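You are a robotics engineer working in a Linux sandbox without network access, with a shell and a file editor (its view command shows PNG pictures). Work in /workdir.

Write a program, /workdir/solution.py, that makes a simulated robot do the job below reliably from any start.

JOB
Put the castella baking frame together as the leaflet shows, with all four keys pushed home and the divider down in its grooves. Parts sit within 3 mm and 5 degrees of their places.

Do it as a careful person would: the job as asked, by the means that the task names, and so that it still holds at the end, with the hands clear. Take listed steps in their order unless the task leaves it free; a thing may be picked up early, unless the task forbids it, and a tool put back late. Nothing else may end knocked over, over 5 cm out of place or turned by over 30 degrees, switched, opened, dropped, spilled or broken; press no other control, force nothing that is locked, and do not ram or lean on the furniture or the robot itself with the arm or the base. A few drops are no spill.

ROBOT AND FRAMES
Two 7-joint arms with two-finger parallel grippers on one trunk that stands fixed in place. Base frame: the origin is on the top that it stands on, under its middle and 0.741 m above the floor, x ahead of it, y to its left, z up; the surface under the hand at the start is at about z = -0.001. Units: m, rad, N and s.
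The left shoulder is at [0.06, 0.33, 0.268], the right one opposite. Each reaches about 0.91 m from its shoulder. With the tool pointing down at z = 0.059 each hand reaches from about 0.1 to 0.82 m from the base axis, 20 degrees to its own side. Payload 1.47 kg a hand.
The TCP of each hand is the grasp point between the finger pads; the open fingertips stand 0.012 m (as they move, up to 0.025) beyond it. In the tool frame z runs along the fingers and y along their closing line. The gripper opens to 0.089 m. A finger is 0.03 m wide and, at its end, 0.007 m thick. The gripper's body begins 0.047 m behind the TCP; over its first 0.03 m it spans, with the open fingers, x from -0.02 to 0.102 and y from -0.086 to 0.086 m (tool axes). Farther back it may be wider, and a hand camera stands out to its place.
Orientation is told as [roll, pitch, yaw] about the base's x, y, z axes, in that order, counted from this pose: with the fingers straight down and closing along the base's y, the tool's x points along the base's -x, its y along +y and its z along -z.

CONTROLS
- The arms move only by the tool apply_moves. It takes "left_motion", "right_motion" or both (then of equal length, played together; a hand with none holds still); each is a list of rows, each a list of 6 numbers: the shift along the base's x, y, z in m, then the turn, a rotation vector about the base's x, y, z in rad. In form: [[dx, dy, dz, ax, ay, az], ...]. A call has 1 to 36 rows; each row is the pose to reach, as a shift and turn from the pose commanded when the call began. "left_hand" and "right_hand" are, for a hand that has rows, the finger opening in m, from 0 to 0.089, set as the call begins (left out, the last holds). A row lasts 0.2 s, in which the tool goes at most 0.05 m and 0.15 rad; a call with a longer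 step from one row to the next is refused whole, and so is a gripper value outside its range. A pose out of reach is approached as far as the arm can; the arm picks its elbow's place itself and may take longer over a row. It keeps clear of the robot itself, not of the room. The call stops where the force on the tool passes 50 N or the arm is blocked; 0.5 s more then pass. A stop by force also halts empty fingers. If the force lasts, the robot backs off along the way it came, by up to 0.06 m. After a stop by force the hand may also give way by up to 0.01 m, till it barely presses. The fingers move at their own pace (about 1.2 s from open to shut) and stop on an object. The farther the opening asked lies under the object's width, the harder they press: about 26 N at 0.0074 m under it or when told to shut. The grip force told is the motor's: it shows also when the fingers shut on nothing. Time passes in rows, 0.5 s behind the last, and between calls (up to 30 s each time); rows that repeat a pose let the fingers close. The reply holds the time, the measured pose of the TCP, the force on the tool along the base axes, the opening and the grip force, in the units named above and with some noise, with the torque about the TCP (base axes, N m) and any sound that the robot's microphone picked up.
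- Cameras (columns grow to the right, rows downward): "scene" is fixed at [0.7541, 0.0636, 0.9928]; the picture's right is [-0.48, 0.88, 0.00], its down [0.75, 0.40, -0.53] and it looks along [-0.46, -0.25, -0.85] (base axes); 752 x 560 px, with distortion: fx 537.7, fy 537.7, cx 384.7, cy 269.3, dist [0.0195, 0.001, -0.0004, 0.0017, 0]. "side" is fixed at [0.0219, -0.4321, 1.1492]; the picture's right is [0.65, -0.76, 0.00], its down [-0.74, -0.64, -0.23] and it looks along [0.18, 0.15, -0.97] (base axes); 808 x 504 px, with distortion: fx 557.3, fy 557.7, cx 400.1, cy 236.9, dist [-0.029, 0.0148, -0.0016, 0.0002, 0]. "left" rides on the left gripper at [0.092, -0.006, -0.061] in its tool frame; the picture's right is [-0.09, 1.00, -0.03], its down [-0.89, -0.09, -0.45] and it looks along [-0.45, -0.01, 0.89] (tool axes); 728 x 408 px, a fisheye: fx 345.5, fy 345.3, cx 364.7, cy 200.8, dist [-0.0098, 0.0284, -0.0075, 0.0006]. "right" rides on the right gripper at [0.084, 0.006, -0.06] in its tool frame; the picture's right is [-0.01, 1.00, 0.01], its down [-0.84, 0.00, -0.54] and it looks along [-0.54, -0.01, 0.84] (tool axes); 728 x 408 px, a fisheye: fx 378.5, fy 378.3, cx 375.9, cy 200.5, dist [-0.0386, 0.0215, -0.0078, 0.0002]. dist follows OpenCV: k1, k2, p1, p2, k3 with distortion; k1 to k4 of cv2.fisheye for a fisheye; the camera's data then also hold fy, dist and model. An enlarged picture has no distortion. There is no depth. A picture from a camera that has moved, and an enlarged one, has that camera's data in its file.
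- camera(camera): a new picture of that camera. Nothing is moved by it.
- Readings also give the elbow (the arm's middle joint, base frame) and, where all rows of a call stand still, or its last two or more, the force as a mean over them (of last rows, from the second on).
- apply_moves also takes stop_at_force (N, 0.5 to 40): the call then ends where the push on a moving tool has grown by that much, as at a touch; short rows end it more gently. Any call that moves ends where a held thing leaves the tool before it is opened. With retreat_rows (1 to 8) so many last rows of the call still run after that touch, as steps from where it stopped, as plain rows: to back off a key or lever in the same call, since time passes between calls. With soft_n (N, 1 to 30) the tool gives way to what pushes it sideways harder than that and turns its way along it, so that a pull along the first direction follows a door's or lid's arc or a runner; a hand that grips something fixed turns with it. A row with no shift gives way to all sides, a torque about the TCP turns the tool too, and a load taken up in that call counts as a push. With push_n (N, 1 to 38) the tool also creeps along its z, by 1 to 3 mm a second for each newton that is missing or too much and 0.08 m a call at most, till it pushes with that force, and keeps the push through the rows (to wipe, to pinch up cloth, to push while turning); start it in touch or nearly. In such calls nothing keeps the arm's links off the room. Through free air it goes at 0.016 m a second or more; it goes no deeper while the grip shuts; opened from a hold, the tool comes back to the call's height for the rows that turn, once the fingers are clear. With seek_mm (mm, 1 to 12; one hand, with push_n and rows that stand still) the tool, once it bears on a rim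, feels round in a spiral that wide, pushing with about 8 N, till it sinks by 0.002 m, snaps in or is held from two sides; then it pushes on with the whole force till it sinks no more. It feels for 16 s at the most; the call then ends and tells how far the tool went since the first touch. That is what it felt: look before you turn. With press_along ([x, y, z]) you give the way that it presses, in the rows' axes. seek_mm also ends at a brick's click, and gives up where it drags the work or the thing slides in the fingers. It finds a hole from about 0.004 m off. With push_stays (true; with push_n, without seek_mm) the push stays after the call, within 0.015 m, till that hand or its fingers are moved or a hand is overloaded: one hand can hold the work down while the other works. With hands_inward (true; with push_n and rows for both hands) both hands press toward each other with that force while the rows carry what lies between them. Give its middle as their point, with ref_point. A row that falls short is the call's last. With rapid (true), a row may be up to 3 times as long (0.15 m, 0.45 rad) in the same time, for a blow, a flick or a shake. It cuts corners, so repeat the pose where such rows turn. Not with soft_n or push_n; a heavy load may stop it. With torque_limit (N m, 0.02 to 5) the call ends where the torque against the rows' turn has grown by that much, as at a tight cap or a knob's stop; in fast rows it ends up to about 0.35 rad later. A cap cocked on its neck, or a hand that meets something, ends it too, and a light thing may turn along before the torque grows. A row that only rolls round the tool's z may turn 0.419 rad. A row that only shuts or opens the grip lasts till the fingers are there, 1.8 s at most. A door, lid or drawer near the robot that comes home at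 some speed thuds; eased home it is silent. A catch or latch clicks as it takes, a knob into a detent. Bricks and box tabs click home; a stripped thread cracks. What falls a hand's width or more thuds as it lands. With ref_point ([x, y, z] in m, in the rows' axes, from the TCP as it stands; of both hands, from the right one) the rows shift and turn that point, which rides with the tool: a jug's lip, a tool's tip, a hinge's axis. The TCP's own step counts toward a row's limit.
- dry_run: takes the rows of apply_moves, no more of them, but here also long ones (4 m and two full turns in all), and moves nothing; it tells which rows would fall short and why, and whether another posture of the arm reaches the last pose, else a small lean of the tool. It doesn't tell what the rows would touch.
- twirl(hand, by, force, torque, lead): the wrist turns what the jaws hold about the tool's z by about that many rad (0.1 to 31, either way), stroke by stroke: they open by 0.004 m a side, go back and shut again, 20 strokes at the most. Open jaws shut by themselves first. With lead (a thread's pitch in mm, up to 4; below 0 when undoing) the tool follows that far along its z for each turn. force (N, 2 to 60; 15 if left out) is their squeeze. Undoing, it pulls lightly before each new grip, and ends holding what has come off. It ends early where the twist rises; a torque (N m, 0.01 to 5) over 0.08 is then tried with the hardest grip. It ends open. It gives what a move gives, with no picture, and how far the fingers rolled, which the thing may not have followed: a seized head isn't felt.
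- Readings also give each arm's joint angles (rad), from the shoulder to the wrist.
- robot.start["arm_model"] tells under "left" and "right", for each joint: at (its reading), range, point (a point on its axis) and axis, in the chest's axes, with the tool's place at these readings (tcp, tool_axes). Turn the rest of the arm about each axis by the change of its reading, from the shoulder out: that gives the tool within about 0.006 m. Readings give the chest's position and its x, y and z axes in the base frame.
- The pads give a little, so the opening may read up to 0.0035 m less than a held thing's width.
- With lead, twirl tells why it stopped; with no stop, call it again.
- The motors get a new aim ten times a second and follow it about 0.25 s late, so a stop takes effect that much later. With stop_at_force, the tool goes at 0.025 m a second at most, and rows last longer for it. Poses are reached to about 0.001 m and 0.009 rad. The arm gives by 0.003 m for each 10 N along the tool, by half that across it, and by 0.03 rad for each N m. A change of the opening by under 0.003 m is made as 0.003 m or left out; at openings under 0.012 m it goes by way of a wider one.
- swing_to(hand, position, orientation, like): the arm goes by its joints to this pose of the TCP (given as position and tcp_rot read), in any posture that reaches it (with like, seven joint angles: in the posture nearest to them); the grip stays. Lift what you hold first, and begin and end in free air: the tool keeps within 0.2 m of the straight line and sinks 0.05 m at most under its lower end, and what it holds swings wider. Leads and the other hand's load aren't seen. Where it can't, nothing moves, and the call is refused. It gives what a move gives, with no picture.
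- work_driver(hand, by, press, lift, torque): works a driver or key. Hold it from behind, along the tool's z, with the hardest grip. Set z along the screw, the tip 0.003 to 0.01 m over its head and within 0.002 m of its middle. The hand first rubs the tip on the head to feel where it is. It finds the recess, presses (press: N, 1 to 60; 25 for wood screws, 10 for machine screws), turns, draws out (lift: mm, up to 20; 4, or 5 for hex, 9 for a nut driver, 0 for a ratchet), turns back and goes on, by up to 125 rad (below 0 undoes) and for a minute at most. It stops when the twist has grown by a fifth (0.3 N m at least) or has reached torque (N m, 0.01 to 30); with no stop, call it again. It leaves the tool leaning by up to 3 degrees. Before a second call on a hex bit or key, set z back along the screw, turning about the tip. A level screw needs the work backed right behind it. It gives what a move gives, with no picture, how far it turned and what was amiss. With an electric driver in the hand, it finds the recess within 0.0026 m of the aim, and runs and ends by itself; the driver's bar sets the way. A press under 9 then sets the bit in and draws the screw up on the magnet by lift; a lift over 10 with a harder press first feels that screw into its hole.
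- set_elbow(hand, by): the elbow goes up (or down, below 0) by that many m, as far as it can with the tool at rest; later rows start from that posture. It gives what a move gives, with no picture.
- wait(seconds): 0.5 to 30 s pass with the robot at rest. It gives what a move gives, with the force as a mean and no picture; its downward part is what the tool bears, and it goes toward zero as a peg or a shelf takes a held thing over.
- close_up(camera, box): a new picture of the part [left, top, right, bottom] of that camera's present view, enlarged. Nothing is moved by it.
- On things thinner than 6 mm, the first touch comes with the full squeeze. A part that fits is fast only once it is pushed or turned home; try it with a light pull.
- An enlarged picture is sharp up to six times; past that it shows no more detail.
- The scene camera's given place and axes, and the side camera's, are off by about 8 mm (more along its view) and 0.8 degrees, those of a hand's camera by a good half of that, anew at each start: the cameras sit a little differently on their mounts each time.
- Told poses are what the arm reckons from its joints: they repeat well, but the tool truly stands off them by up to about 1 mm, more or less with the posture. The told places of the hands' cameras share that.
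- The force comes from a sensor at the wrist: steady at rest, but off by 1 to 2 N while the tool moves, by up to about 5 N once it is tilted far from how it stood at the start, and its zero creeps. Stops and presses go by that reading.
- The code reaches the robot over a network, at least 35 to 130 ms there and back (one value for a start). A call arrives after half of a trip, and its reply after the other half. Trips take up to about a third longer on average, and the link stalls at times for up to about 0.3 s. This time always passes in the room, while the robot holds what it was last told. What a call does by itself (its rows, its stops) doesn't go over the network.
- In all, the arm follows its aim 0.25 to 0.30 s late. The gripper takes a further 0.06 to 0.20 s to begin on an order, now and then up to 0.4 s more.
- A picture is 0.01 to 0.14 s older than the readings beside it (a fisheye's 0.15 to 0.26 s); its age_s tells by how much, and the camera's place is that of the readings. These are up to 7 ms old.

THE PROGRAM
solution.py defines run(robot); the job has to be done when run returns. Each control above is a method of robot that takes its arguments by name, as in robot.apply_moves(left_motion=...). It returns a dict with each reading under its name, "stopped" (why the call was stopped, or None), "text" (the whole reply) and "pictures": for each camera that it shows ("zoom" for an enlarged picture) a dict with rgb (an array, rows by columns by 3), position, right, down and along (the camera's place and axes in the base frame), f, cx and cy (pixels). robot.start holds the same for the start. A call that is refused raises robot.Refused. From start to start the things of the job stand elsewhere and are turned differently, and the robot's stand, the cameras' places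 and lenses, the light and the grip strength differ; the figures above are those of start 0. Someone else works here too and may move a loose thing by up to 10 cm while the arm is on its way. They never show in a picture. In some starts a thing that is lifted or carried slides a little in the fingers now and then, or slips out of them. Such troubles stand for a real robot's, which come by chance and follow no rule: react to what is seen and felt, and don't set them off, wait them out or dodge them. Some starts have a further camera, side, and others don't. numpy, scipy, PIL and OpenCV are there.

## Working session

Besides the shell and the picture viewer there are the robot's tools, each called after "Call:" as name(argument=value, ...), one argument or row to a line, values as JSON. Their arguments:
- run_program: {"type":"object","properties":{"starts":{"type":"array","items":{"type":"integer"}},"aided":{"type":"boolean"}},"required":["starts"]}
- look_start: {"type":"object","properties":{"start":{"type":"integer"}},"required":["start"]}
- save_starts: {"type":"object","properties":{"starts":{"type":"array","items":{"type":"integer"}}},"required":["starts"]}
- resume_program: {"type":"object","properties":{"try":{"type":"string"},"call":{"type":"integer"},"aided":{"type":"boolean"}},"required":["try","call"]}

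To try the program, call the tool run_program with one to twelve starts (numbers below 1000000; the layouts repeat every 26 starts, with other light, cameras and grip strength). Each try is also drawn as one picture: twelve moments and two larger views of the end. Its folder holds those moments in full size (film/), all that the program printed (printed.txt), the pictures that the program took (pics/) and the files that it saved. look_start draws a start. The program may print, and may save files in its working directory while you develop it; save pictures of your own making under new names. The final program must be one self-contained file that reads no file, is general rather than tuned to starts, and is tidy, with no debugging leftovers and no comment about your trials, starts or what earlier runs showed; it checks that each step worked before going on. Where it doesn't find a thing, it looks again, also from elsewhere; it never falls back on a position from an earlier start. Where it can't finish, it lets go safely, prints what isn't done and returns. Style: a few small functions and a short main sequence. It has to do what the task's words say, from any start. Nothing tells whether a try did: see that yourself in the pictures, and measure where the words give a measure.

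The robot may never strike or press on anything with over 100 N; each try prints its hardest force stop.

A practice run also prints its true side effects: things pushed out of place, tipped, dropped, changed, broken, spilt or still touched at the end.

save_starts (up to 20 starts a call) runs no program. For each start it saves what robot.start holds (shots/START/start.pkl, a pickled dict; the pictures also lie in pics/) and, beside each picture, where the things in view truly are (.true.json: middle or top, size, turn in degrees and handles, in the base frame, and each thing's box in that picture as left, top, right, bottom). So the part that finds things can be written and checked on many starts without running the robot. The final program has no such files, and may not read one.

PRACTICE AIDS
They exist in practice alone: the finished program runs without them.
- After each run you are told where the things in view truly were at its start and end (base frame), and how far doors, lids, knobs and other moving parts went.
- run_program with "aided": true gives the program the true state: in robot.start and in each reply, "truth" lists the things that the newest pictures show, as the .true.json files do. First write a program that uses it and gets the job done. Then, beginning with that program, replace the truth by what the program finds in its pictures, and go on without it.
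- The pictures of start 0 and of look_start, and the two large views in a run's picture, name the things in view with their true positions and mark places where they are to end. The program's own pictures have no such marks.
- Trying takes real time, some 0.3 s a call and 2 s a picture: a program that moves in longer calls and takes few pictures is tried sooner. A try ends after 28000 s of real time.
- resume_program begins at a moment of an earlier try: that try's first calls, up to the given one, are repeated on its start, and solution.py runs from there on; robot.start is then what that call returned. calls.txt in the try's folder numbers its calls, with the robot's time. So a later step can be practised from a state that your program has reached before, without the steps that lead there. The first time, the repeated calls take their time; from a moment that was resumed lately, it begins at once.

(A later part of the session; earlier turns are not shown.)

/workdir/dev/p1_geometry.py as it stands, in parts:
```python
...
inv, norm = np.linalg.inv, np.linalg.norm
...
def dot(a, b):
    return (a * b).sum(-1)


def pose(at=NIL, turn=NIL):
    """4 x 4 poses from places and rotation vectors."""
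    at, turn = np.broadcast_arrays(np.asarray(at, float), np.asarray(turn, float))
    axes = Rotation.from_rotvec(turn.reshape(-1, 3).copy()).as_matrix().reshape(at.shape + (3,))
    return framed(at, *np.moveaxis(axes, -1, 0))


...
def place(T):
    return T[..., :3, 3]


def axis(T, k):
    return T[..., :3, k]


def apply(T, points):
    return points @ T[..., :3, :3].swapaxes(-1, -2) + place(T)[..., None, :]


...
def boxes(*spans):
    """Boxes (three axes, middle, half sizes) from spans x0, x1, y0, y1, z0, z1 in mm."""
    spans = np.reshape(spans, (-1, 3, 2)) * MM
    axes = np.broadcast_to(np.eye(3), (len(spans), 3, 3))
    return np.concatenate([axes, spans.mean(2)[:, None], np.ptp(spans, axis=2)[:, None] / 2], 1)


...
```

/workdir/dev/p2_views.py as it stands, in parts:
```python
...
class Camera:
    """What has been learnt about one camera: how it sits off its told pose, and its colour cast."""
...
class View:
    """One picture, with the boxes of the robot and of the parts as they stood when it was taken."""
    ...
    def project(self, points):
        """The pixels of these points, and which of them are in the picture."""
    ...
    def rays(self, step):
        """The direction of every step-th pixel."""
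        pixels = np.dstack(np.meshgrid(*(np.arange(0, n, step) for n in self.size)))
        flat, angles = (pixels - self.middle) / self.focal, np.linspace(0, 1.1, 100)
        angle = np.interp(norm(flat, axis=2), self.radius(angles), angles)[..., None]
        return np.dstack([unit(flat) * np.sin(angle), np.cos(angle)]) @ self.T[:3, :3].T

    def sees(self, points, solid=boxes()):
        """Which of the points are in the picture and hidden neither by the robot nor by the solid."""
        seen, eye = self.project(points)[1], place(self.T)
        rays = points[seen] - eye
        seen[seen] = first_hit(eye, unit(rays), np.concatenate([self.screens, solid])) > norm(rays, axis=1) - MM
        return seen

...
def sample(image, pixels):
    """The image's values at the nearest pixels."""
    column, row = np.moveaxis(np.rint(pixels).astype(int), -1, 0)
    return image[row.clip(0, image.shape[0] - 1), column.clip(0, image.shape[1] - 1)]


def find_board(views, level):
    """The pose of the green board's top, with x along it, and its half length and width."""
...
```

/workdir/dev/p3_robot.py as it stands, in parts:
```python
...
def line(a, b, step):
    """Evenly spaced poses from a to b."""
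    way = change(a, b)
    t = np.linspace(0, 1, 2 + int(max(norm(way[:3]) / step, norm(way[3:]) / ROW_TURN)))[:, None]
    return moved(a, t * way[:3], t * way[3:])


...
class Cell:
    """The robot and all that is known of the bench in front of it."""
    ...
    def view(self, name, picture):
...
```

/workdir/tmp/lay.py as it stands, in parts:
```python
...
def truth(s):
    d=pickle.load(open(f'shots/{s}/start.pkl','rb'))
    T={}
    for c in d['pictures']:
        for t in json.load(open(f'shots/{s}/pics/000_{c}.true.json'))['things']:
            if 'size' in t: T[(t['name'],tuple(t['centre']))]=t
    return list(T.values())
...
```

View /workdir/start0/pics/000_scene.png

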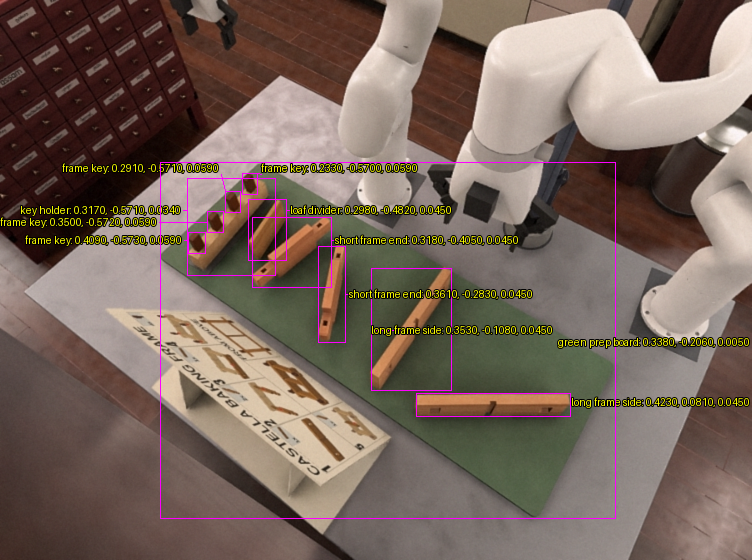

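View /workdir/tmp/lay.png

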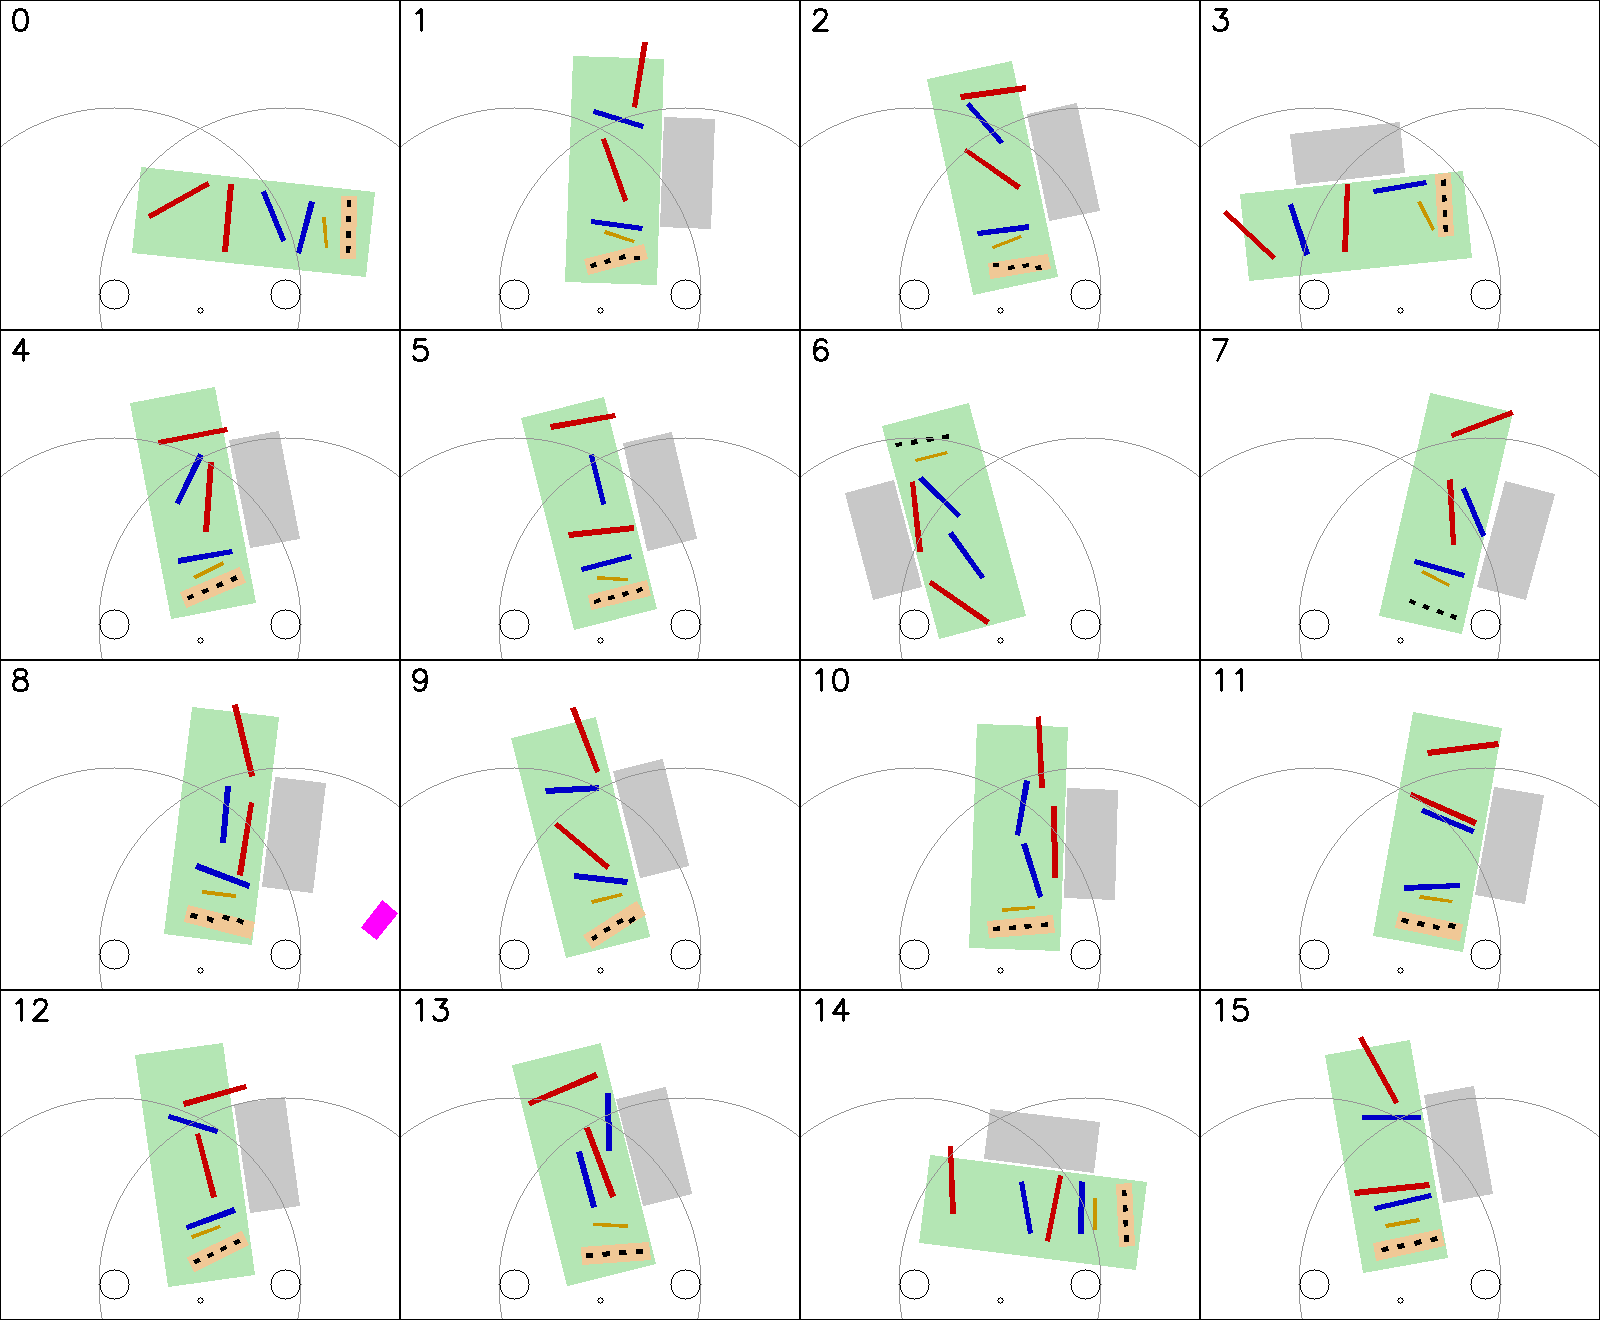

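```bash
cd /workdir; python -c "
import pickle
s=pickle.load(open('shots/1/start.pkl','rb'))
for k,v in s.items():
    if k not in('pictures','text'): print(k,v)
for n,p in s['pictures'].items(): print(n,{k:v for k,v in p.items() if k!='rgb'})
"; cat tmp/lay.py; cat runs/009_start1/printed.txt; cat runs/009_start1/calls.txt | cut -c1-200
```

```text
stopped None
t 0.0
left_position [0.3857, 0.0676, 0.3291]
left_tcp_rot [0.0, 0.0, 0.0]
left_ft_force [0.0, 0.0, 0.0]
left_wrist_torque [0.0, 0.0, 0.0]
left_grip_width 0.0887
left_gripper_force 0.1
left_joint angles [0.632, -0.206, 0.042, 1.97, 0.009, 1.379, -2.471]
left_elbow [0.0521, 0.3329, 0.5661]
right_position [0.3504, -0.1741, 0.3553]
right_tcp_rot [0.0, 0.0, 0.0]
right_ft_force [0.0, 0.0, 0.0]
right_wrist_torque [0.0, 0.0, 0.0]
right_grip_width 0.0887
right_gripper_force 0.0
right_joint angles [1.066, -0.557, -0.412, 2.136, -0.213, 1.525, -2.421]
right_elbow [0.0231, -0.44, 0.542]
chest position [-0.0, -0.0, 0.2681]
chest axes [[1.0, 0.0, 0.0], [0.0, 1.0, 0.0], [0.0, 0.0, 1.0]]
arm_model {'left': {'at': [0.63146, -0.20665, 0.04189, 1.96978, 0.00873, 1.37933, -2.47086], 'range': [[-3.05433, 3.05433], [-2.02458, 2.05949], [-3.05433, 3.05433], [-0.05236, 3.15905], [-3.05433, 3.05433], [-1.65806, 3.10669], [-3.05433, 3.05433]], 'point': [[0.06, 0.33, 0.0], [0.06, 0.33, 0.0], [0.0115, 0.3655, 0.2868], [0.0516, 0.3334, 0.2976], [0.3261, 0.1147, 0.3081], [0.3261, 0.1147, 0.3081], [0.3856, 0.0675, 0.211]], 'axis': [[0.0, 0.0, -1.0], [0.5903, 0.8072, 0.0], [0.1656, -0.1211, -0.9787], [0.6229, 0.7823, 0.0086], [-0.7689, 0.6101, 0.1913], [0.6216, 0.7833, 0.0], [0.0008, -0.0007, 1.0]], 'slides': [False, False, False, False, False, False, False], 'tcp': [0.3855, 0.0676, 0.0612], 'tool_axes': [[-1.0, 0.0, 0.0008], [0.0, 1.0, 0.0007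], [-0.0008, 0.0007, -1.0]]}, 'right': {'at': [1.06587, -0.55728, -0.4112, 2.13681, -0.21328, 1.52524, -2.42112], 'range': [[-3.05433, 3.05433], [-2.02458, 2.05949], [-3.05433, 3.05433], [-0.05236, 3.15905], [-3.05433, 3.05433], [-1.65806, 3.10669], [-3.05433, 3.05433]], 'point': [[0.06, -0.33, 0.0], [0.06, -0.33, 0.0], [-0.015, -0.4656, 0.2487], [0.0232, -0.44, 0.2742], [0.2935, -0.2241, 0.3341], [0.2935, -0.2241, 0.3341], [0.3506, -0.1739, 0.237]], 'axis': [[0.0, 0.0, 1.0], [-0.8752, 0.4838, 0.0], [-0.2558, -0.4628, 0.8487], [-0.6381, 0.7404, 0.2114], [0.7502, 0.6597, -0.046], [-0.6604, 0.751, -0.0001], [-0.0003, -0.0004, -1.0]], 'slides': [False, False, False, False, False, False, False], 'tcp': [0.3505, -0.174, 0.0872], 'tool_axes': [[-1.0, -0.0008, 0.0003], [-0.0008, 1.0, -0.0004], [-0.0003, -0.0004, -1.0]]}}
scene {'position': array([1.1621, 0.3965, 0.8105]), 'right': array([-0.6644,  0.7474,  0.    ]), 'down': array([ 0.4786,  0.4254, -0.7681]), 'along': array([-0.5741, -0.5103, -0.6403]), 'f': 716.9, 'cx': 373.3, 'cy': 274.3, 'fy': 718.0, 'dist': array([ 0.0176, -0.0037,  0.0014,  0.0006,  0.    ]), 'model': 'radial', 'age_s': 0.051}
right {'position': array([ 0.2577, -0.1699,  0.4181]), 'right': array([0.0397, 0.9947, 0.095 ]), 'down': array([ 0.8862, -0.0789,  0.4566]), 'along': array([ 0.4617,  0.0661, -0.8846]), 'f': 354.7, 'cx': 355.1, 'cy': 203.5, 'fy': 354.5, 'dist': array([-0.0149,  0.0156, -0.0089,  0.0005]), 'model': 'fisheye', 'age_s': 0.177}
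left {'position': array([0.2891, 0.0726, 0.3956]), 'right': array([ 0.0703,  0.9968, -0.0384]), 'down': array([ 0.8816, -0.0441,  0.47  ]), 'along': array([ 0.4667, -0.0669, -0.8819]), 'f': 357.0, 'cx': 352.8, 'cy': 202.7, 'fy': 356.8, 'dist': array([-0.0236,  0.0302, -0.0093,  0.0003]), 'model': 'fisheye', 'age_s': 0.162}
side {'position': array([0.3203, 0.2003, 1.0656]), 'right': array([-0.7655, -0.6434,  0.    ]), 'down': array([-0.6023,  0.7166, -0.3518]), 'along': array([ 0.2264, -0.2693, -0.9361]), 'f': 517.5, 'cx': 398.3, 'cy': 249.7, 'fy': 518.0, 'dist': array([-0.0292,  0.0101,  0.0007,  0.0004,  0.    ]), 'model': 'radial', 'age_s': 0.045}
import pickle,cv2,numpy as np,json
def truth(s):
    d=pickle.load(open(f'shots/{s}/start.pkl','rb'))
    T={}
    for c in d['pictures']:
        for t in json.load(open(f'shots/{s}/pics/000_{c}.true.json'))['things']:
            if 'size' in t: T[(t['name'],tuple(t['centre']))]=t
    return list(T.values())
if __name__=='__main__':
  ims=[]
  for s in range(28):
    c=np.full((330,400,3),255,np.uint8)
    if s<26:
        P=lambda x,y:(int(200-y*260),int(310-x*260))
        for t in sorted(truth(s),key=lambda t:-t['size'][0]*t['size'][1]):
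            a=np.radians(t['yaw']);R=np.array([[np.cos(a),-np.sin(a)],[np.sin(a),np.cos(a)]])
            q=[np.array(t['centre'][:2])+R@(np.array(t['size'][:2])*k/2) for k in np.array([[1,1],[1,-1],[-1,-1],[-1,1]])]
            col={'green prep board':(180,230,180),'leaflet':(200,200,200),'long frame side':(0,0,200),'short frame end':(200,0,0),'loaf divider':(0,150,200),'frame key':(0,0,0),'key holder':(150,200,240)}.get(t['name'],(255,0,255))
            cv2.fillPoly(c,[np.array([P(*p) for p in q])],col)
            if col==(255,0,255): print(s,t)
        for y in(.33,-.33):
            cv2.circle(c,P(.06,y),15,(0,0,0),1); cv2.circle(c,P(.06,y),int(.72*260),(150,150,150),1)
        cv2.circle(c,P(0,0),3,(0,0,0),1)
        cv2.putText(c,str(s),(10,30),0,1,(0,0,0),2)
        cv2.rectangle(c,(0,0),(399,329),(0,0,0),1)
        T=truth(s)
        g=lambda n:[t for t in T if t['name']==n]
        print(s,len(T),g('long frame side')[0]['size'],g('short frame end')[0]['size'],g('loaf divider')[0]['size'],g('frame key')[0]['size'],g('green prep board')[0]['size'],g('green prep board')[0]['foot_top_z'],[t['tilt'] for t in T if t['tilt']])
    ims.append(c)
  cv2.imwrite('tmp/lay.png',np.vstack([np.hstack(ims[i:i+4]) for i in range(0,16,4)]))
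  cv2.imwrite('tmp/lay2.png',np.vstack([np.hstack(ims[i:i+4]) for i in range(16,28,4)]))
right [ 0.35 -0.17  0.36] [-0.046  0.066  0.009] -2.65 [ 1.07 -0.56 -0.41  2.14 -0.21  1.52 -2.42]
left [0.39 0.07 0.33] [ 0.001  0.003 -0.   ] 2.46 [ 0.63 -0.21  0.04  1.97  0.01  1.38 -2.47]
left [0.74 0.03 0.32] [0.001 0.006 0.001] 1.84 [ 0.29  0.68 -0.04  1.02  0.64  1.12 -1.96]
left [ 0.57 -0.08  0.34] [0.007 0.01  0.001] 1.31 [ 0.82  0.36 -0.19  1.36  0.12  1.09 -1.37]
left [ 0.5  -0.03  0.37] [-0.002 -0.003 -0.   ] 0.11 [ 0.89 -0.07 -0.23  1.9   0.11  0.83 -0.12]
left [ 0.48 -0.02  0.35] [0.009 0.012 0.001] -1.14 [ 0.94  0.24 -0.32  1.4   0.12  1.49  1.08]
left [ 0.25 -0.04  0.37] [-0.001 -0.    -0.   ] -2.36 [ 1.25 -0.01 -0.07  1.63 -0.14  1.74  2.39]
right [ 0.73 -0.19  0.33] [-0.013  0.082  0.031] -2.14 [ 2.6  -0.82 -2.09  1.1  -0.16  1.22 -1.91]
Traceback (most recent call last):
  File "solution.py", line 629, in run
    scan(cell,h,T,.34,.31); h.park()
    ~~~~^^^^^^^^^^^^^^^^^^
  File "solution.py", line 610, in scan
    hand.travel(viewpoint(hand, target, distance, dislike, lowest))
    ~~~~~~~~~~~^^^^^^^^^^^^^^^^^^^^^^^^^^^^^^^^^^^^^^^^^^^^^^^^^^^^
  File "solution.py", line 479, in travel
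    raise Setback(f"the {self.name} hand did not arrive ({stopped})")
<run_path>.Setback: the right hand did not arrive (None)
1 5.6 s apply_moves
2 9.6 s apply_moves
3 9.7 s camera
4 13.0 s apply_moves
5 13.1 s camera
6 17.2 s apply_moves
7 17.3 s camera
8 21.4 s apply_moves
9 21.6 s camera
10 24.9 s apply_moves
11 24.9 s camera
12 31.8 s apply_moves
13 38.3 s apply_moves
14 38.4 s camera
15 42.0 s apply_moves
```

```bash
cd /workdir; cat tmp/tile.py; python tmp/tile.py tmp/a.jpg 3 620 shots/7/pics/000_scene.png shots/7/pics/000_side.png shots/6/pics/000_scene.png shots/6/pics/000_side.png shots/11/pics/000_side.png shots/14/pics/000_side.png
```

```text
import sys,cv2,numpy as np
out=sys.argv[1]; n=int(sys.argv[2]); W=int(sys.argv[3])
ims=[]
for f in sys.argv[4:]:
    im=cv2.imread(f); im=cv2.resize(im,(W,int(W*im.shape[0]/im.shape[1])),interpolation=cv2.INTER_AREA if W<im.shape[1] else cv2.INTER_CUBIC)
    cv2.putText(im,'/'.join(f.split('/')[-3:])[-40:],(5,15),0,.5,(0,255,255),1); ims.append(im)
rows=[]
for i in range(0,len(ims),n):
    r=ims[i:i+n]; H=max(a.shape[0] for a in r)
    c=np.zeros((H,W*n,3),np.uint8)
    for j,a in enumerate(r): c[:a.shape[0],j*W:(j+1)*W]=a
    rows.append(c)
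cv2.imwrite(out,np.vstack(rows))
```

View /workdir/tmp/a.jpg

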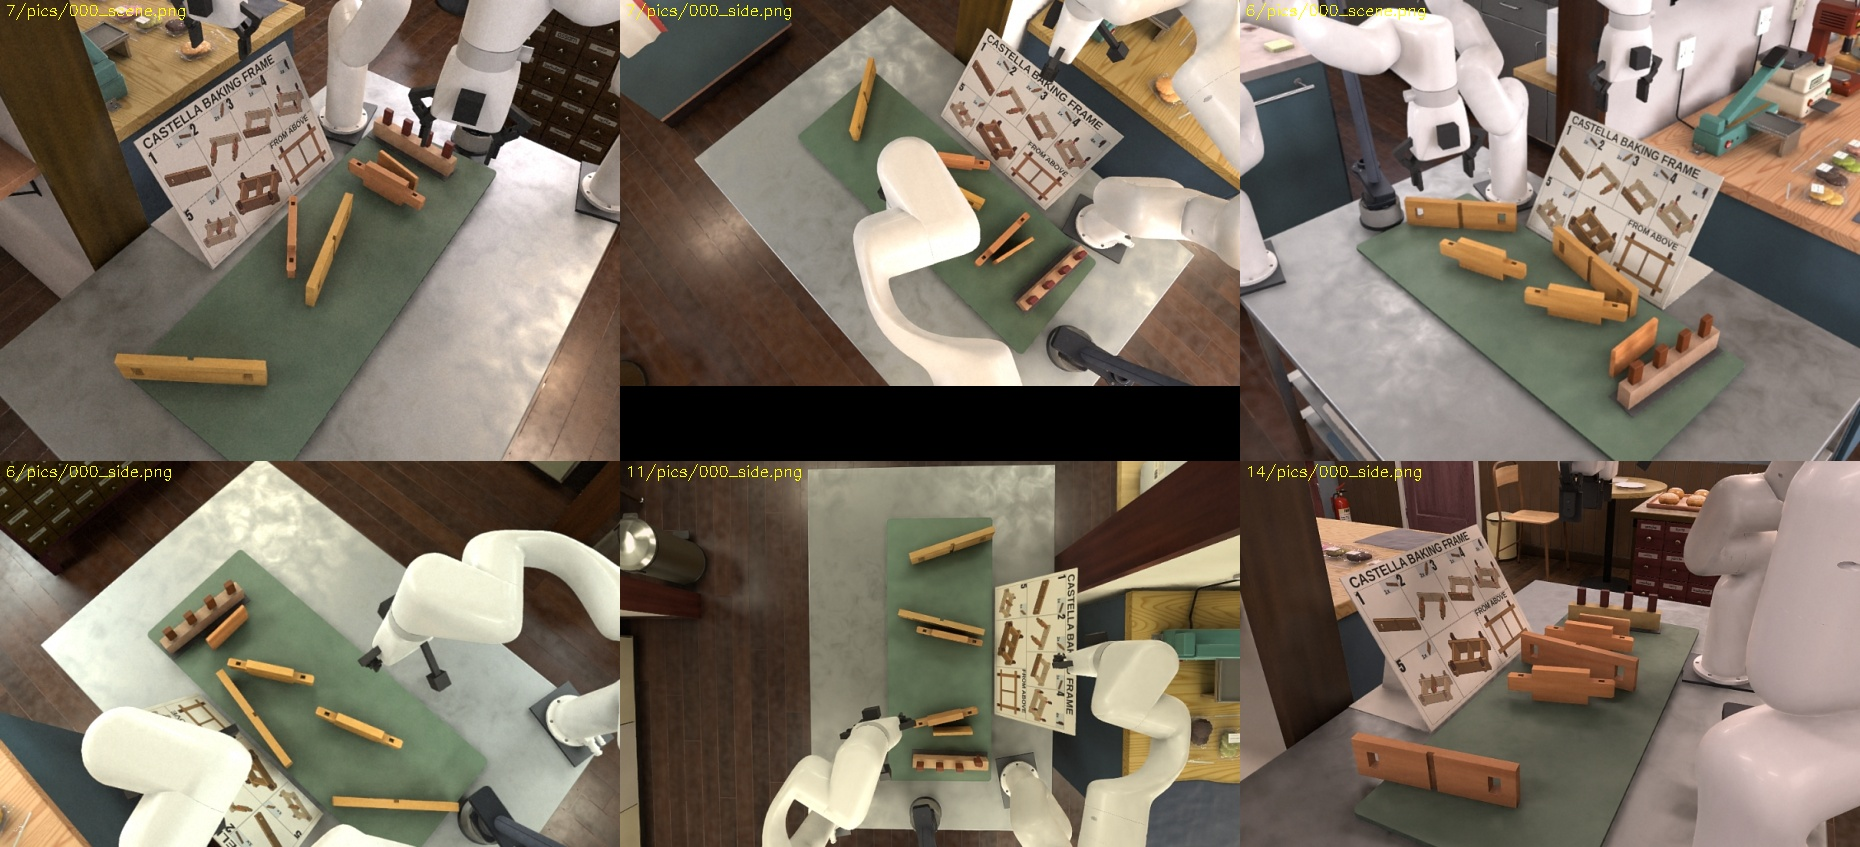

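```bash
cd /workdir; cat > tmp/pil.py <<'E'
import sys,pickle; sys.path[:0]=['dev','tmp']
from p3_robot import *
from lay import truth
def bframe(s):
    T=truth(s); b=[t for t in T if t['name']=='green prep board'][0]; k=[t for t in T if t['name']=='frame key'][0]
    yaw=np.radians(b['yaw']+(90 if b['size'][1]>b['size'][0] else 0))
    B=pose(b['centre'],Z*yaw)
    if apply(inv(B),np.array([k['centre']]))[0,0]<0: B=B@pose(turn=Z*np.pi)
    return B
if __name__=='__main__':
  for s in list(range(29))+[53,79,1001,20020,300007]:
    d=pickle.load(open(f'shots/{s}/start.pkl','rb')); B=bframe(s)
    P=np.array([d['left_position'],d['right_position']])
    print(s,P.round(2).tolist(),'in board',apply(inv(B),P)[:,:2].round(2).tolist(),'sh',apply(inv(B),np.array([[.06,.33,0],[.06,-.33,0]]))[:,:2].round(2).tolist())
  # draw keep-out wall
  ims=[]
  for s,c in((6,'scene'),(7,'scene'),(11,'side'),(14,'side')):
    d=pickle.load(open(f'shots/{s}/start.pkl','rb')); B=bframe(s); v=View(Camera(c),d['pictures'][c],boxes()); im=d['pictures'][c]['rgb'][...,::-1].copy()
    for x in np.arange(-.5,.51,.1):
        q=v.project(apply(B,np.array([[x,.40,0],[x,.40,.5]])))[0].astype(int); cv2.line(im,tuple(q[0]),tuple(q[1]),(0,255,255),1); cv2.putText(im,'%.1f'%x,tuple(q[0]),0,.4,(255,0,0))
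    cv2.imwrite(f'tmp/w{s}.png',im)
E
python tmp/pil.py; python tmp/tile.py tmp/a.jpg 2 760 tmp/w6.png tmp/w7.png tmp/w11.png tmp/w14.png
```

```text
0 [[0.32, -0.03, 0.39], [0.07, -0.73, 0.28]] in board [[-0.17, -0.04], [0.55, -0.21]] sh [[-0.5, -0.33], [0.15, -0.26]]
1 [[0.39, 0.07, 0.33], [0.35, -0.17, 0.36]] in board [[0.16, -0.12], [0.18, 0.12]] sh [[0.49, -0.37], [0.47, 0.29]]
2 [[0.43, 0.17, 0.3], [0.42, -0.19, 0.3]] in board [[0.05, -0.16], [0.13, 0.19]] sh [[0.38, -0.39], [0.51, 0.26]]
3 [[0.39, 0.51, 0.28], [0.39, 0.05, 0.33]] in board [[-0.33, 0.1], [0.12, 0.05]] sh [[-0.19, -0.25], [0.47, -0.31]]
4 [[0.44, 0.14, 0.27], [0.34, -0.18, 0.37]] in board [[0.06, -0.12], [0.22, 0.17]] sh [[0.4, -0.39], [0.53, 0.26]]
5 [[0.37, 0.13, 0.31], [0.37, -0.14, 0.37]] in board [[0.09, -0.11], [0.16, 0.15]] sh [[0.34, -0.38], [0.5, 0.26]]
6 [[0.39, 0.42, 0.38], [0.39, 0.04, 0.31]] in board [[-0.0, 0.26], [-0.1, -0.12]] sh [[-0.34, 0.25], [-0.52, -0.39]]
7 [[0.46, -0.02, 0.35], [0.38, -0.47, 0.36]] in board [[0.06, -0.14], [0.04, 0.31]] sh [[0.53, -0.4], [0.38, 0.24]]
8 [[0.39, 0.05, 0.29], [0.43, -0.38, 0.31]] in board [[0.18, -0.11], [0.09, 0.31]] sh [[0.54, -0.35], [0.46, 0.31]]
9 [[0.42, 0.2, 0.38], [0.37, -0.14, 0.38]] in board [[0.06, -0.14], [0.19, 0.17]] sh [[0.37, -0.36], [0.53, 0.28]]
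10 [[0.38, 0.08, 0.36], [0.43, -0.3, 0.32]] in board [[0.13, -0.14], [0.07, 0.24]] sh [[0.46, -0.38], [0.44, 0.28]]
11 [[0.39, 0.03, 0.3], [0.46, -0.46, 0.29]] in board [[0.17, -0.15], [0.01, 0.32]] sh [[0.55, -0.39], [0.43, 0.26]]
12 [[0.36, 0.15, 0.32], [0.36, -0.15, 0.33]] in board [[0.14, -0.16], [0.18, 0.15]] sh [[0.41, -0.37], [0.5, 0.28]]
13 [[0.36, 0.16, 0.35], [0.36, -0.14, 0.35]] in board [[0.14, -0.13], [0.2, 0.16]] sh [[0.38, -0.37], [0.54, 0.27]]
14 [[0.32, -0.05, 0.38], [0.37, -0.46, 0.32]] in board [[-0.08, -0.03], [0.33, 0.08]] sh [[-0.42, -0.33], [0.23, -0.25]]
15 [[0.4, 0.23, 0.28], [0.37, -0.11, 0.31]] in board [[0.12, -0.2], [0.2, 0.13]] sh [[0.44, -0.36], [0.55, 0.29]]
16 [[0.38, 0.08, 0.34], [0.43, -0.32, 0.3]] in board [[0.13, -0.14], [0.08, 0.25]] sh [[0.46, -0.39], [0.45, 0.27]]
17 [[0.42, 0.2, 0.3], [0.36, -0.15, 0.35]] in board [[0.05, -0.18], [0.17, 0.15]] sh [[0.37, -0.38], [0.51, 0.26]]
18 [[0.37, 0.14, 0.31], [0.44, -0.24, 0.32]] in board [[-0.12, -0.01], [0.26, 0.06]] sh [[-0.32, -0.31], [0.33, -0.33]]
19 [[0.35, 0.18, 0.36], [0.35, -0.17, 0.38]] in board [[-0.12, -0.03], [0.23, 0.02]] sh [[-0.23, -0.34], [0.43, -0.25]]
20 [[0.44, 0.15, 0.3], [0.45, -0.22, 0.28]] in board [[-0.15, 0.11], [0.22, 0.11]] sh [[-0.35, -0.26], [0.31, -0.29]]
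21 [[0.38, 0.1, 0.33], [0.34, -0.19, 0.36]] in board [[0.12, -0.11], [0.18, 0.16]] sh [[0.4, -0.38], [0.48, 0.27]]
22 [[0.38, 0.1, 0.36], [0.33, -0.21, 0.36]] in board [[-0.11, 0.03], [0.21, -0.02]] sh [[-0.33, -0.3], [0.33, -0.29]]
23 [[0.38, 0.09, 0.3], [0.32, -0.23, 0.38]] in board [[-0.14, 0.03], [0.16, -0.09]] sh [[-0.43, -0.24], [0.22, -0.36]]
24 [[0.39, 0.05, 0.33], [0.33, -0.21, 0.35]] in board [[0.15, -0.12], [0.14, 0.14]] sh [[0.54, -0.31], [0.37, 0.33]]
25 [[0.38, 0.26, 0.36], [0.38, -0.1, 0.3]] in board [[-0.17, 0.01], [0.19, 0.01]] sh [[-0.24, -0.31], [0.42, -0.32]]
26 [[0.5, -0.0, 0.31], [0.07, -0.73, 0.31]] in board [[-0.22, 0.14], [0.55, -0.21]] sh [[-0.5, -0.33], [0.15, -0.26]]
27 [[0.38, 0.1, 0.3], [0.34, -0.2, 0.34]] in board [[0.16, -0.15], [0.19, 0.15]] sh [[0.49, -0.37], [0.47, 0.29]]
28 [[0.41, 0.22, 0.31], [0.37, -0.13, 0.32]] in board [[0.06, -0.21], [0.17, 0.13]] sh [[0.38, -0.39], [0.51, 0.26]]
53 [[0.38, 0.09, 0.29], [0.34, -0.2, 0.37]] in board [[0.16, -0.14], [0.19, 0.15]] sh [[0.49, -0.37], [0.47, 0.29]]
79 [[0.37, 0.13, 0.34], [0.38, -0.26, 0.31]] in board [[0.18, -0.19], [0.15, 0.21]] sh [[0.49, -0.37], [0.47, 0.29]]
1001 [[0.42, 0.19, 0.29], [0.42, -0.19, 0.32]] in board [[0.06, -0.15], [0.16, 0.22]] sh [[0.38, -0.37], [0.54, 0.27]]
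20020 [[0.46, -0.02, 0.35], [0.35, -0.54, 0.33]] in board [[-0.2, 0.1], [0.33, 0.05]] sh [[-0.5, -0.33], [0.15, -0.26]]
300007 [[0.36, 0.15, 0.32], [0.44, -0.13, 0.28]] in board [[-0.09, -0.02], [0.18, 0.1]] sh [[-0.23, -0.34], [0.43, -0.25]]
```

View /workdir/tmp/a.jpg

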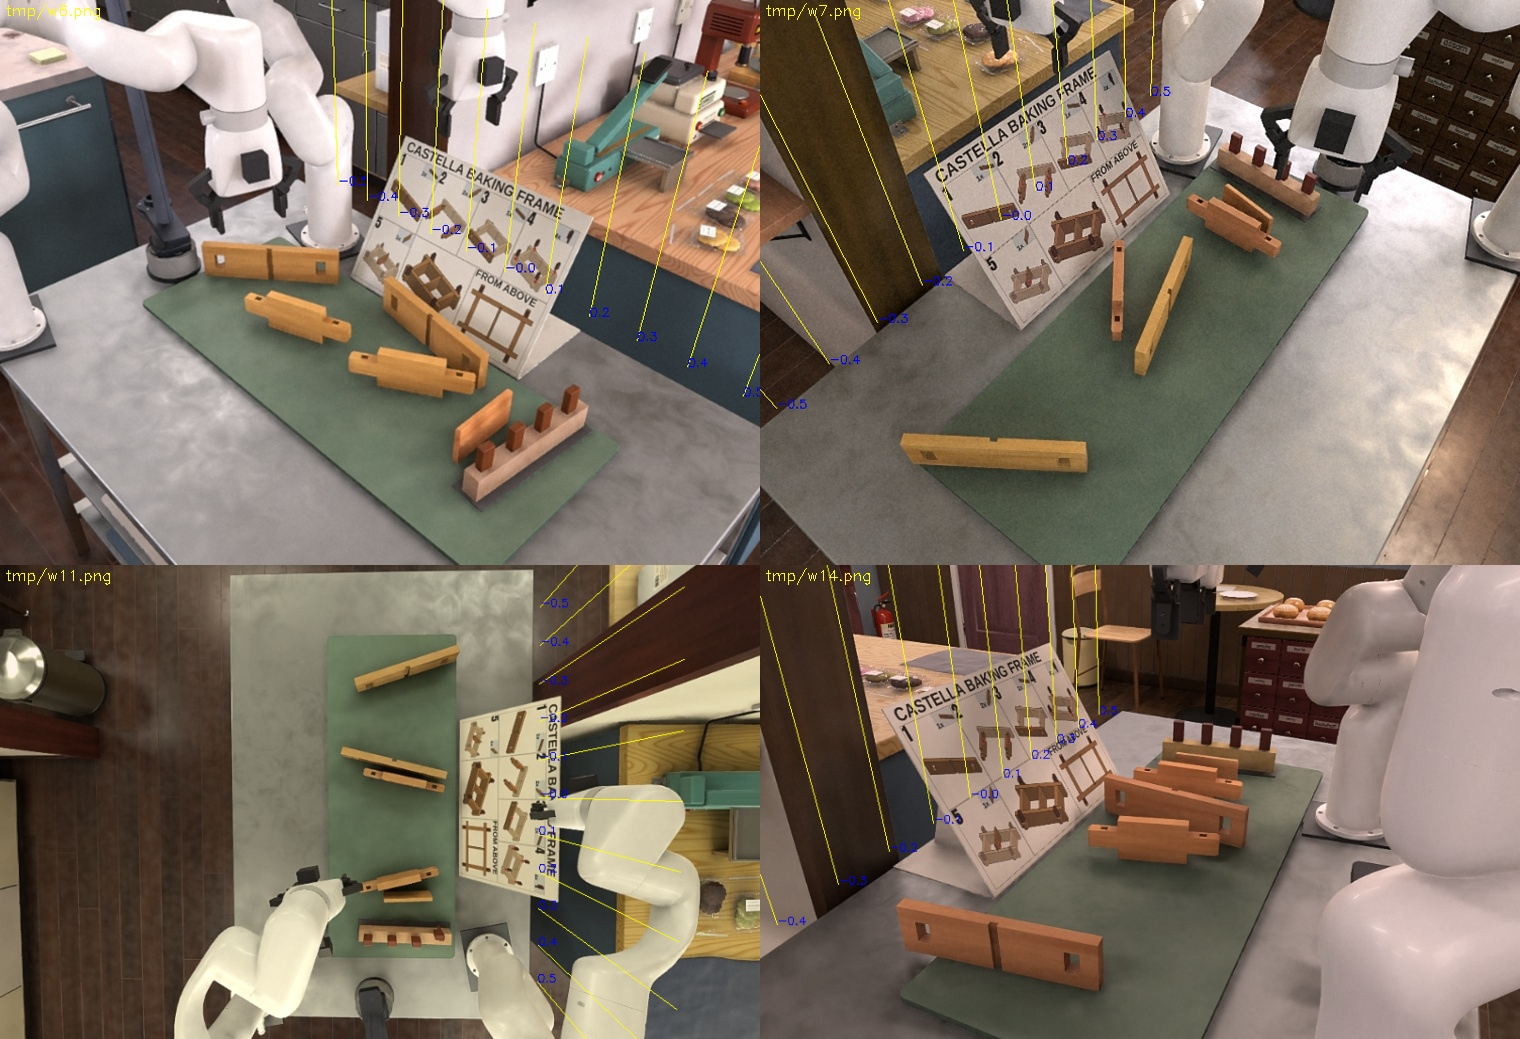

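```bash
cd /workdir; cat > tmp/pil2.py <<'E'
import sys,pickle; sys.path[:0]=['dev','tmp']
from pil import *
for s,c,pxs in((6,'scene',[(385,100),(432,110)]),(7,'scene',[(116,330),(176,270)]),(11,'side',[(570,128),(570,168)]),(14,'side',[(66,345),(146,325)])):
    d=pickle.load(open(f'shots/{s}/start.pkl','rb')); B=bframe(s); v=View(Camera(c),d['pictures'][c],boxes()); R=v.rays(1)
    for x,y in pxs:
        e=apply(inv(B),place(v.T)[None])[0]; r=R[y,x]@B[:3,:3]
        print(s,e.round(2),[ (yy,round(float((e+r*(yy-e[1])/r[1])[0]),3)) for yy in(.4,.45,.5,.55,.6)])
class R: pass
for s in list(range(29))+[53,79,1001,20020,300007]:
    r=R(); r.start=pickle.load(open(f'shots/{s}/start.pkl','rb')); cell=Cell(r)
    V=[cell.view(n,p) for n,p in r.start['pictures'].items()]
    B,h=find_board(V,.006)
    if dot(axis(B,0),axis(bframe(s),0))<0: B=B@pose(turn=Z*np.pi)
    out=[]
    for sg in(1,-1):
        u=np.random.default_rng(0).uniform(0,1,(3000,2))
        P=apply(B,np.c_[u[:,0]*.36-.18,sg*(.205+.11*u[:,1]),.03+.19*u[:,1]])
        vals=[]
        for v in V:
            g=np.log(v.rgb[...,1]+8); dark=cv2.morphologyEx(g,cv2.MORPH_BLACKHAT,np.ones((9,9)))>.25
            bright=cv2.dilate(g,np.ones((9,9)))>np.percentile(g,60)
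            vals.append(sample(dark&bright,v.project(P[v.sees(P)])[0]))
        out.append(np.concatenate(vals).mean())
    print(s,np.round(out,3),end=' | ')
E
python tmp/pil2.py
```

```text
6 [ 0.73 -0.67  0.9 ] [(0.4, -0.332), (0.45, -0.382), (0.5, -0.431), (0.55, -0.481), (0.6, -0.53)]
6 [ 0.73 -0.67  0.9 ] [(0.4, -0.202), (0.45, -0.246), (0.5, -0.289), (0.55, -0.332), (0.6, -0.376)]
7 [-0.54 -0.29  0.86] [(0.4, -0.31), (0.45, -0.293), (0.5, -0.276), (0.55, -0.259), (0.6, -0.242)]
7 [-0.54 -0.29  0.86] [(0.4, -0.164), (0.45, -0.136), (0.5, -0.109), (0.55, -0.081), (0.6, -0.054)]
11 [-0.02 -0.03  1.07] [(0.4, -0.302), (0.45, -0.336), (0.5, -0.369), (0.55, -0.402), (0.6, -0.435)]
11 [-0.02 -0.03  1.07] [(0.4, -0.201), (0.45, -0.222), (0.5, -0.244), (0.55, -0.265), (0.6, -0.287)]
14 [-0.77 -0.29  0.52] [(0.4, -0.326), (0.45, -0.293), (0.5, -0.261), (0.55, -0.229), (0.6, -0.196)]
14 [-0.77 -0.29  0.52] [(0.4, -0.193), (0.45, -0.151), (0.5, -0.109), (0.55, -0.067), (0.6, -0.026)]
0 [0.184 0.034] | 1 [0.137 0.001] | 2 [0.113 0.001] | 3 [0.133 0.001] | 4 [0.138 0.001] | 5 [0.166 0.002] | 6 [0.164 0.   ] | 7 [0.163 0.003] | 8 [0.18 0.01] | 9 [0.141 0.001] | 10 [0.15  0.045] | 11 [0.192 0.005] | 12 [0.097 0.   ] | 13 [0.152 0.   ] | 14 [0.146 0.004] | 15 [0.161 0.001] | 16 [0.154 0.003] | 17 [0.136 0.   ] | 18 [0.148 0.002] | 19 [0.128 0.   ] | 20 [0.074 0.003] | 21 [0.162 0.   ] | 22 [0.155 0.008] | 23 [0.166 0.007] | 24 [0.145 0.002] | 25 [0.138 0.006] | 26 [0.152 0.023] | 27 [0.159 0.001] | 28 [0.107 0.001] | 53 [0.135 0.002] | 79 [0.14 0.  ] | 1001 [0.156 0.002] | 20020 [0.119 0.019] | 300007 [0.136 0.012] | 
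```

```bash
cd /workdir; grep -n "def \|remap\|grad" tmp/measure.py | head -30; sed -n '/def meas/,/return/p' tmp/measure.py | head -40; cat dev/x_base.py | head -60
```

```text
6:def loop(P): P=np.array(P,float); return [(P[i],P[(i+1)%len(P)]) for i in range(len(P))]
7:def prism(A,B): return loop(A)+loop(B)+[(np.array(a,float),np.array(b,float)) for a,b in zip(A,B)]
8:def long_(d):
18:def short_(d):
34:def parts(x):
37:def cam(x,i):
42:def world(x): return np.concatenate([E@R.T+c for (E,B),c,R in parts(x)])
43:def match(x,rng,use):
61:        pr=cv2.remap(im,g[...,0],g[...,1],cv2.INTER_CUBIC); G=np.linalg.norm(pr[:,2:]-pr[:,:-2],axis=2); o=o[1:-1]
71:    def res(y):
import numpy as np, json, time, pickle, cv2
from scipy.spatial.transform import Rotation as Rot
np.set_printoptions(precision=4,suppress=True,linewidth=160)
R0=np.diag([-1.,1,-1])
def Rz(a): return Rot.from_euler('z',a).as_matrix()
def down(yaw,pitch=0,roll=0): return Rz(yaw)@Rot.from_euler('xy',[roll,pitch]).as_matrix()@R0
class B:
    def __init__(s,robot):
        s.r=robot; s.last=robot.start; s.truth=robot.start.get('truth'); s.shots=[]
    def up(s,r):
        if 'left_position' in r: s.last=r
        if r.get('truth'): s.truth=r['truth']
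        return r
    def pose(s,h):
        return np.array(s.last[h+'_position']),Rot.from_euler('xyz',s.last[h+'_tcp_rot']).as_matrix()@R0
    def go(s,h,p,R=None,grip=None,step=0.045,astep=0.14,hold=0,**kw):
        p0,Ra=s.pose(h)
        R=Ra if R is None else R
        d=np.array(p)-p0; w=Rot.from_matrix(R@Ra.T).as_rotvec()
        return s.rel(h,d,w,grip,step,astep,hold,**kw)
    def rel(s,h,d,w=(0,0,0),grip=None,step=0.045,astep=0.14,hold=0,**kw):
        d=np.array(d,float);w=np.array(w,float)
        n=min(36-hold,int(max(1,np.ceil(np.linalg.norm(d)/step),np.ceil(np.linalg.norm(w)/astep))))
        rows=[np.r_[d*k/n,w*k/n].tolist() for k in range(1,n+1)]; rows+=[rows[-1]]*hold
        a={h+'_motion':rows}
        if grip is not None: a[h+'_hand']=float(grip)
        r=s.up(s.r.apply_moves(**a,**kw))
        if r['stopped']: print('STOP',r['stopped'])
        return r
    def grip(s,h,w): return s.rel(h,(0,0,0),grip=w)
    def say(s,tag,h):
        l=s.last
        known=('stopped','text','t','truth','pictures','chest position','chest axes')
        ex={k:v for k,v in l.items() if k not in known and not k.startswith(('left_','right_')) and 'joints allow' not in k}
        print(tag,l['t'],h,l[h+'_position'],l[h+'_tcp_rot'],'F',l[h+'_ft_force'],'T',l[h+'_wrist_torque'],'w',l[h+'_grip_width'],l[h+'_gripper_force'],ex)
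    def cam(s,c):
        r=s.up(s.r.camera(camera=c)); p=r['pictures'][c]; s.shots.append(dict(p,cam=c,state={k:v for k,v in s.last.items() if k not in('pictures','truth')},truth=r.get('truth'))); return p
    def zoom(s,c,box):
        r=s.up(s.r.close_up(camera=c,box=[int(b) for b in box])); p=r['pictures']['zoom']; s.shots.append(dict(p,cam=c,state={k:v for k,v in s.last.items() if k not in('pictures','truth')},truth=r.get('truth'))); return p
    def zoom_at(s,c,pic,P,half):
        u=proj(pic,np.array([P]))[0]; H,W=pic['rgb'].shape[:2]
        k=half/np.linalg.norm(np.array(P)-pic['position'])*pic['f']
        try: return s.zoom(c,[max(0,u[0]-k),max(0,u[1]-k),min(W,u[0]+k),min(H,u[1]+k)])
        except s.r.Refused as e: print('refused',e)
    def things(s,n): return [t for t in s.truth if t['name']==n]
    def save(s): pickle.dump(s.shots,open('shots.pkl','wb'))
def proj(c,P):
    q=(P-c['position'])@np.array([c['right'],c['down'],c['along']]).T
    m=c.get('model'); 
    if m=='fisheye':
        r=np.hypot(q[:,0],q[:,1])+1e-12; t=np.arctan2(r,q[:,2]); k=c['dist']; td=t*(1+k[0]*t**2+k[1]*t**4+k[2]*t**6+k[3]*t**8); x=q[:,0]/r*td;y=q[:,1]/r*td
    else:
        x=q[:,0]/q[:,2];y=q[:,1]/q[:,2]
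        if m=='radial':
            k=c['dist'];r=x*x+y*y;g=1+k[0]*r+k[1]*r*r+k[4]*r**3
            x,y=x*g+2*k[2]*x*y+k[3]*(r+2*x*x),y*g+k[2]*(r+2*y*y)+2*k[3]*x*y
    return np.c_[c['f']*x+c['cx'],c.get('fy',c['f'])*y+c['cy']]
def mount(b,h):
    p,R=b.pose(h); c=b.r.start['pictures'][h]
    return R.T@(c['position']-p),R.T@np.array([c['right'],c['down'],c['along']]).T
```

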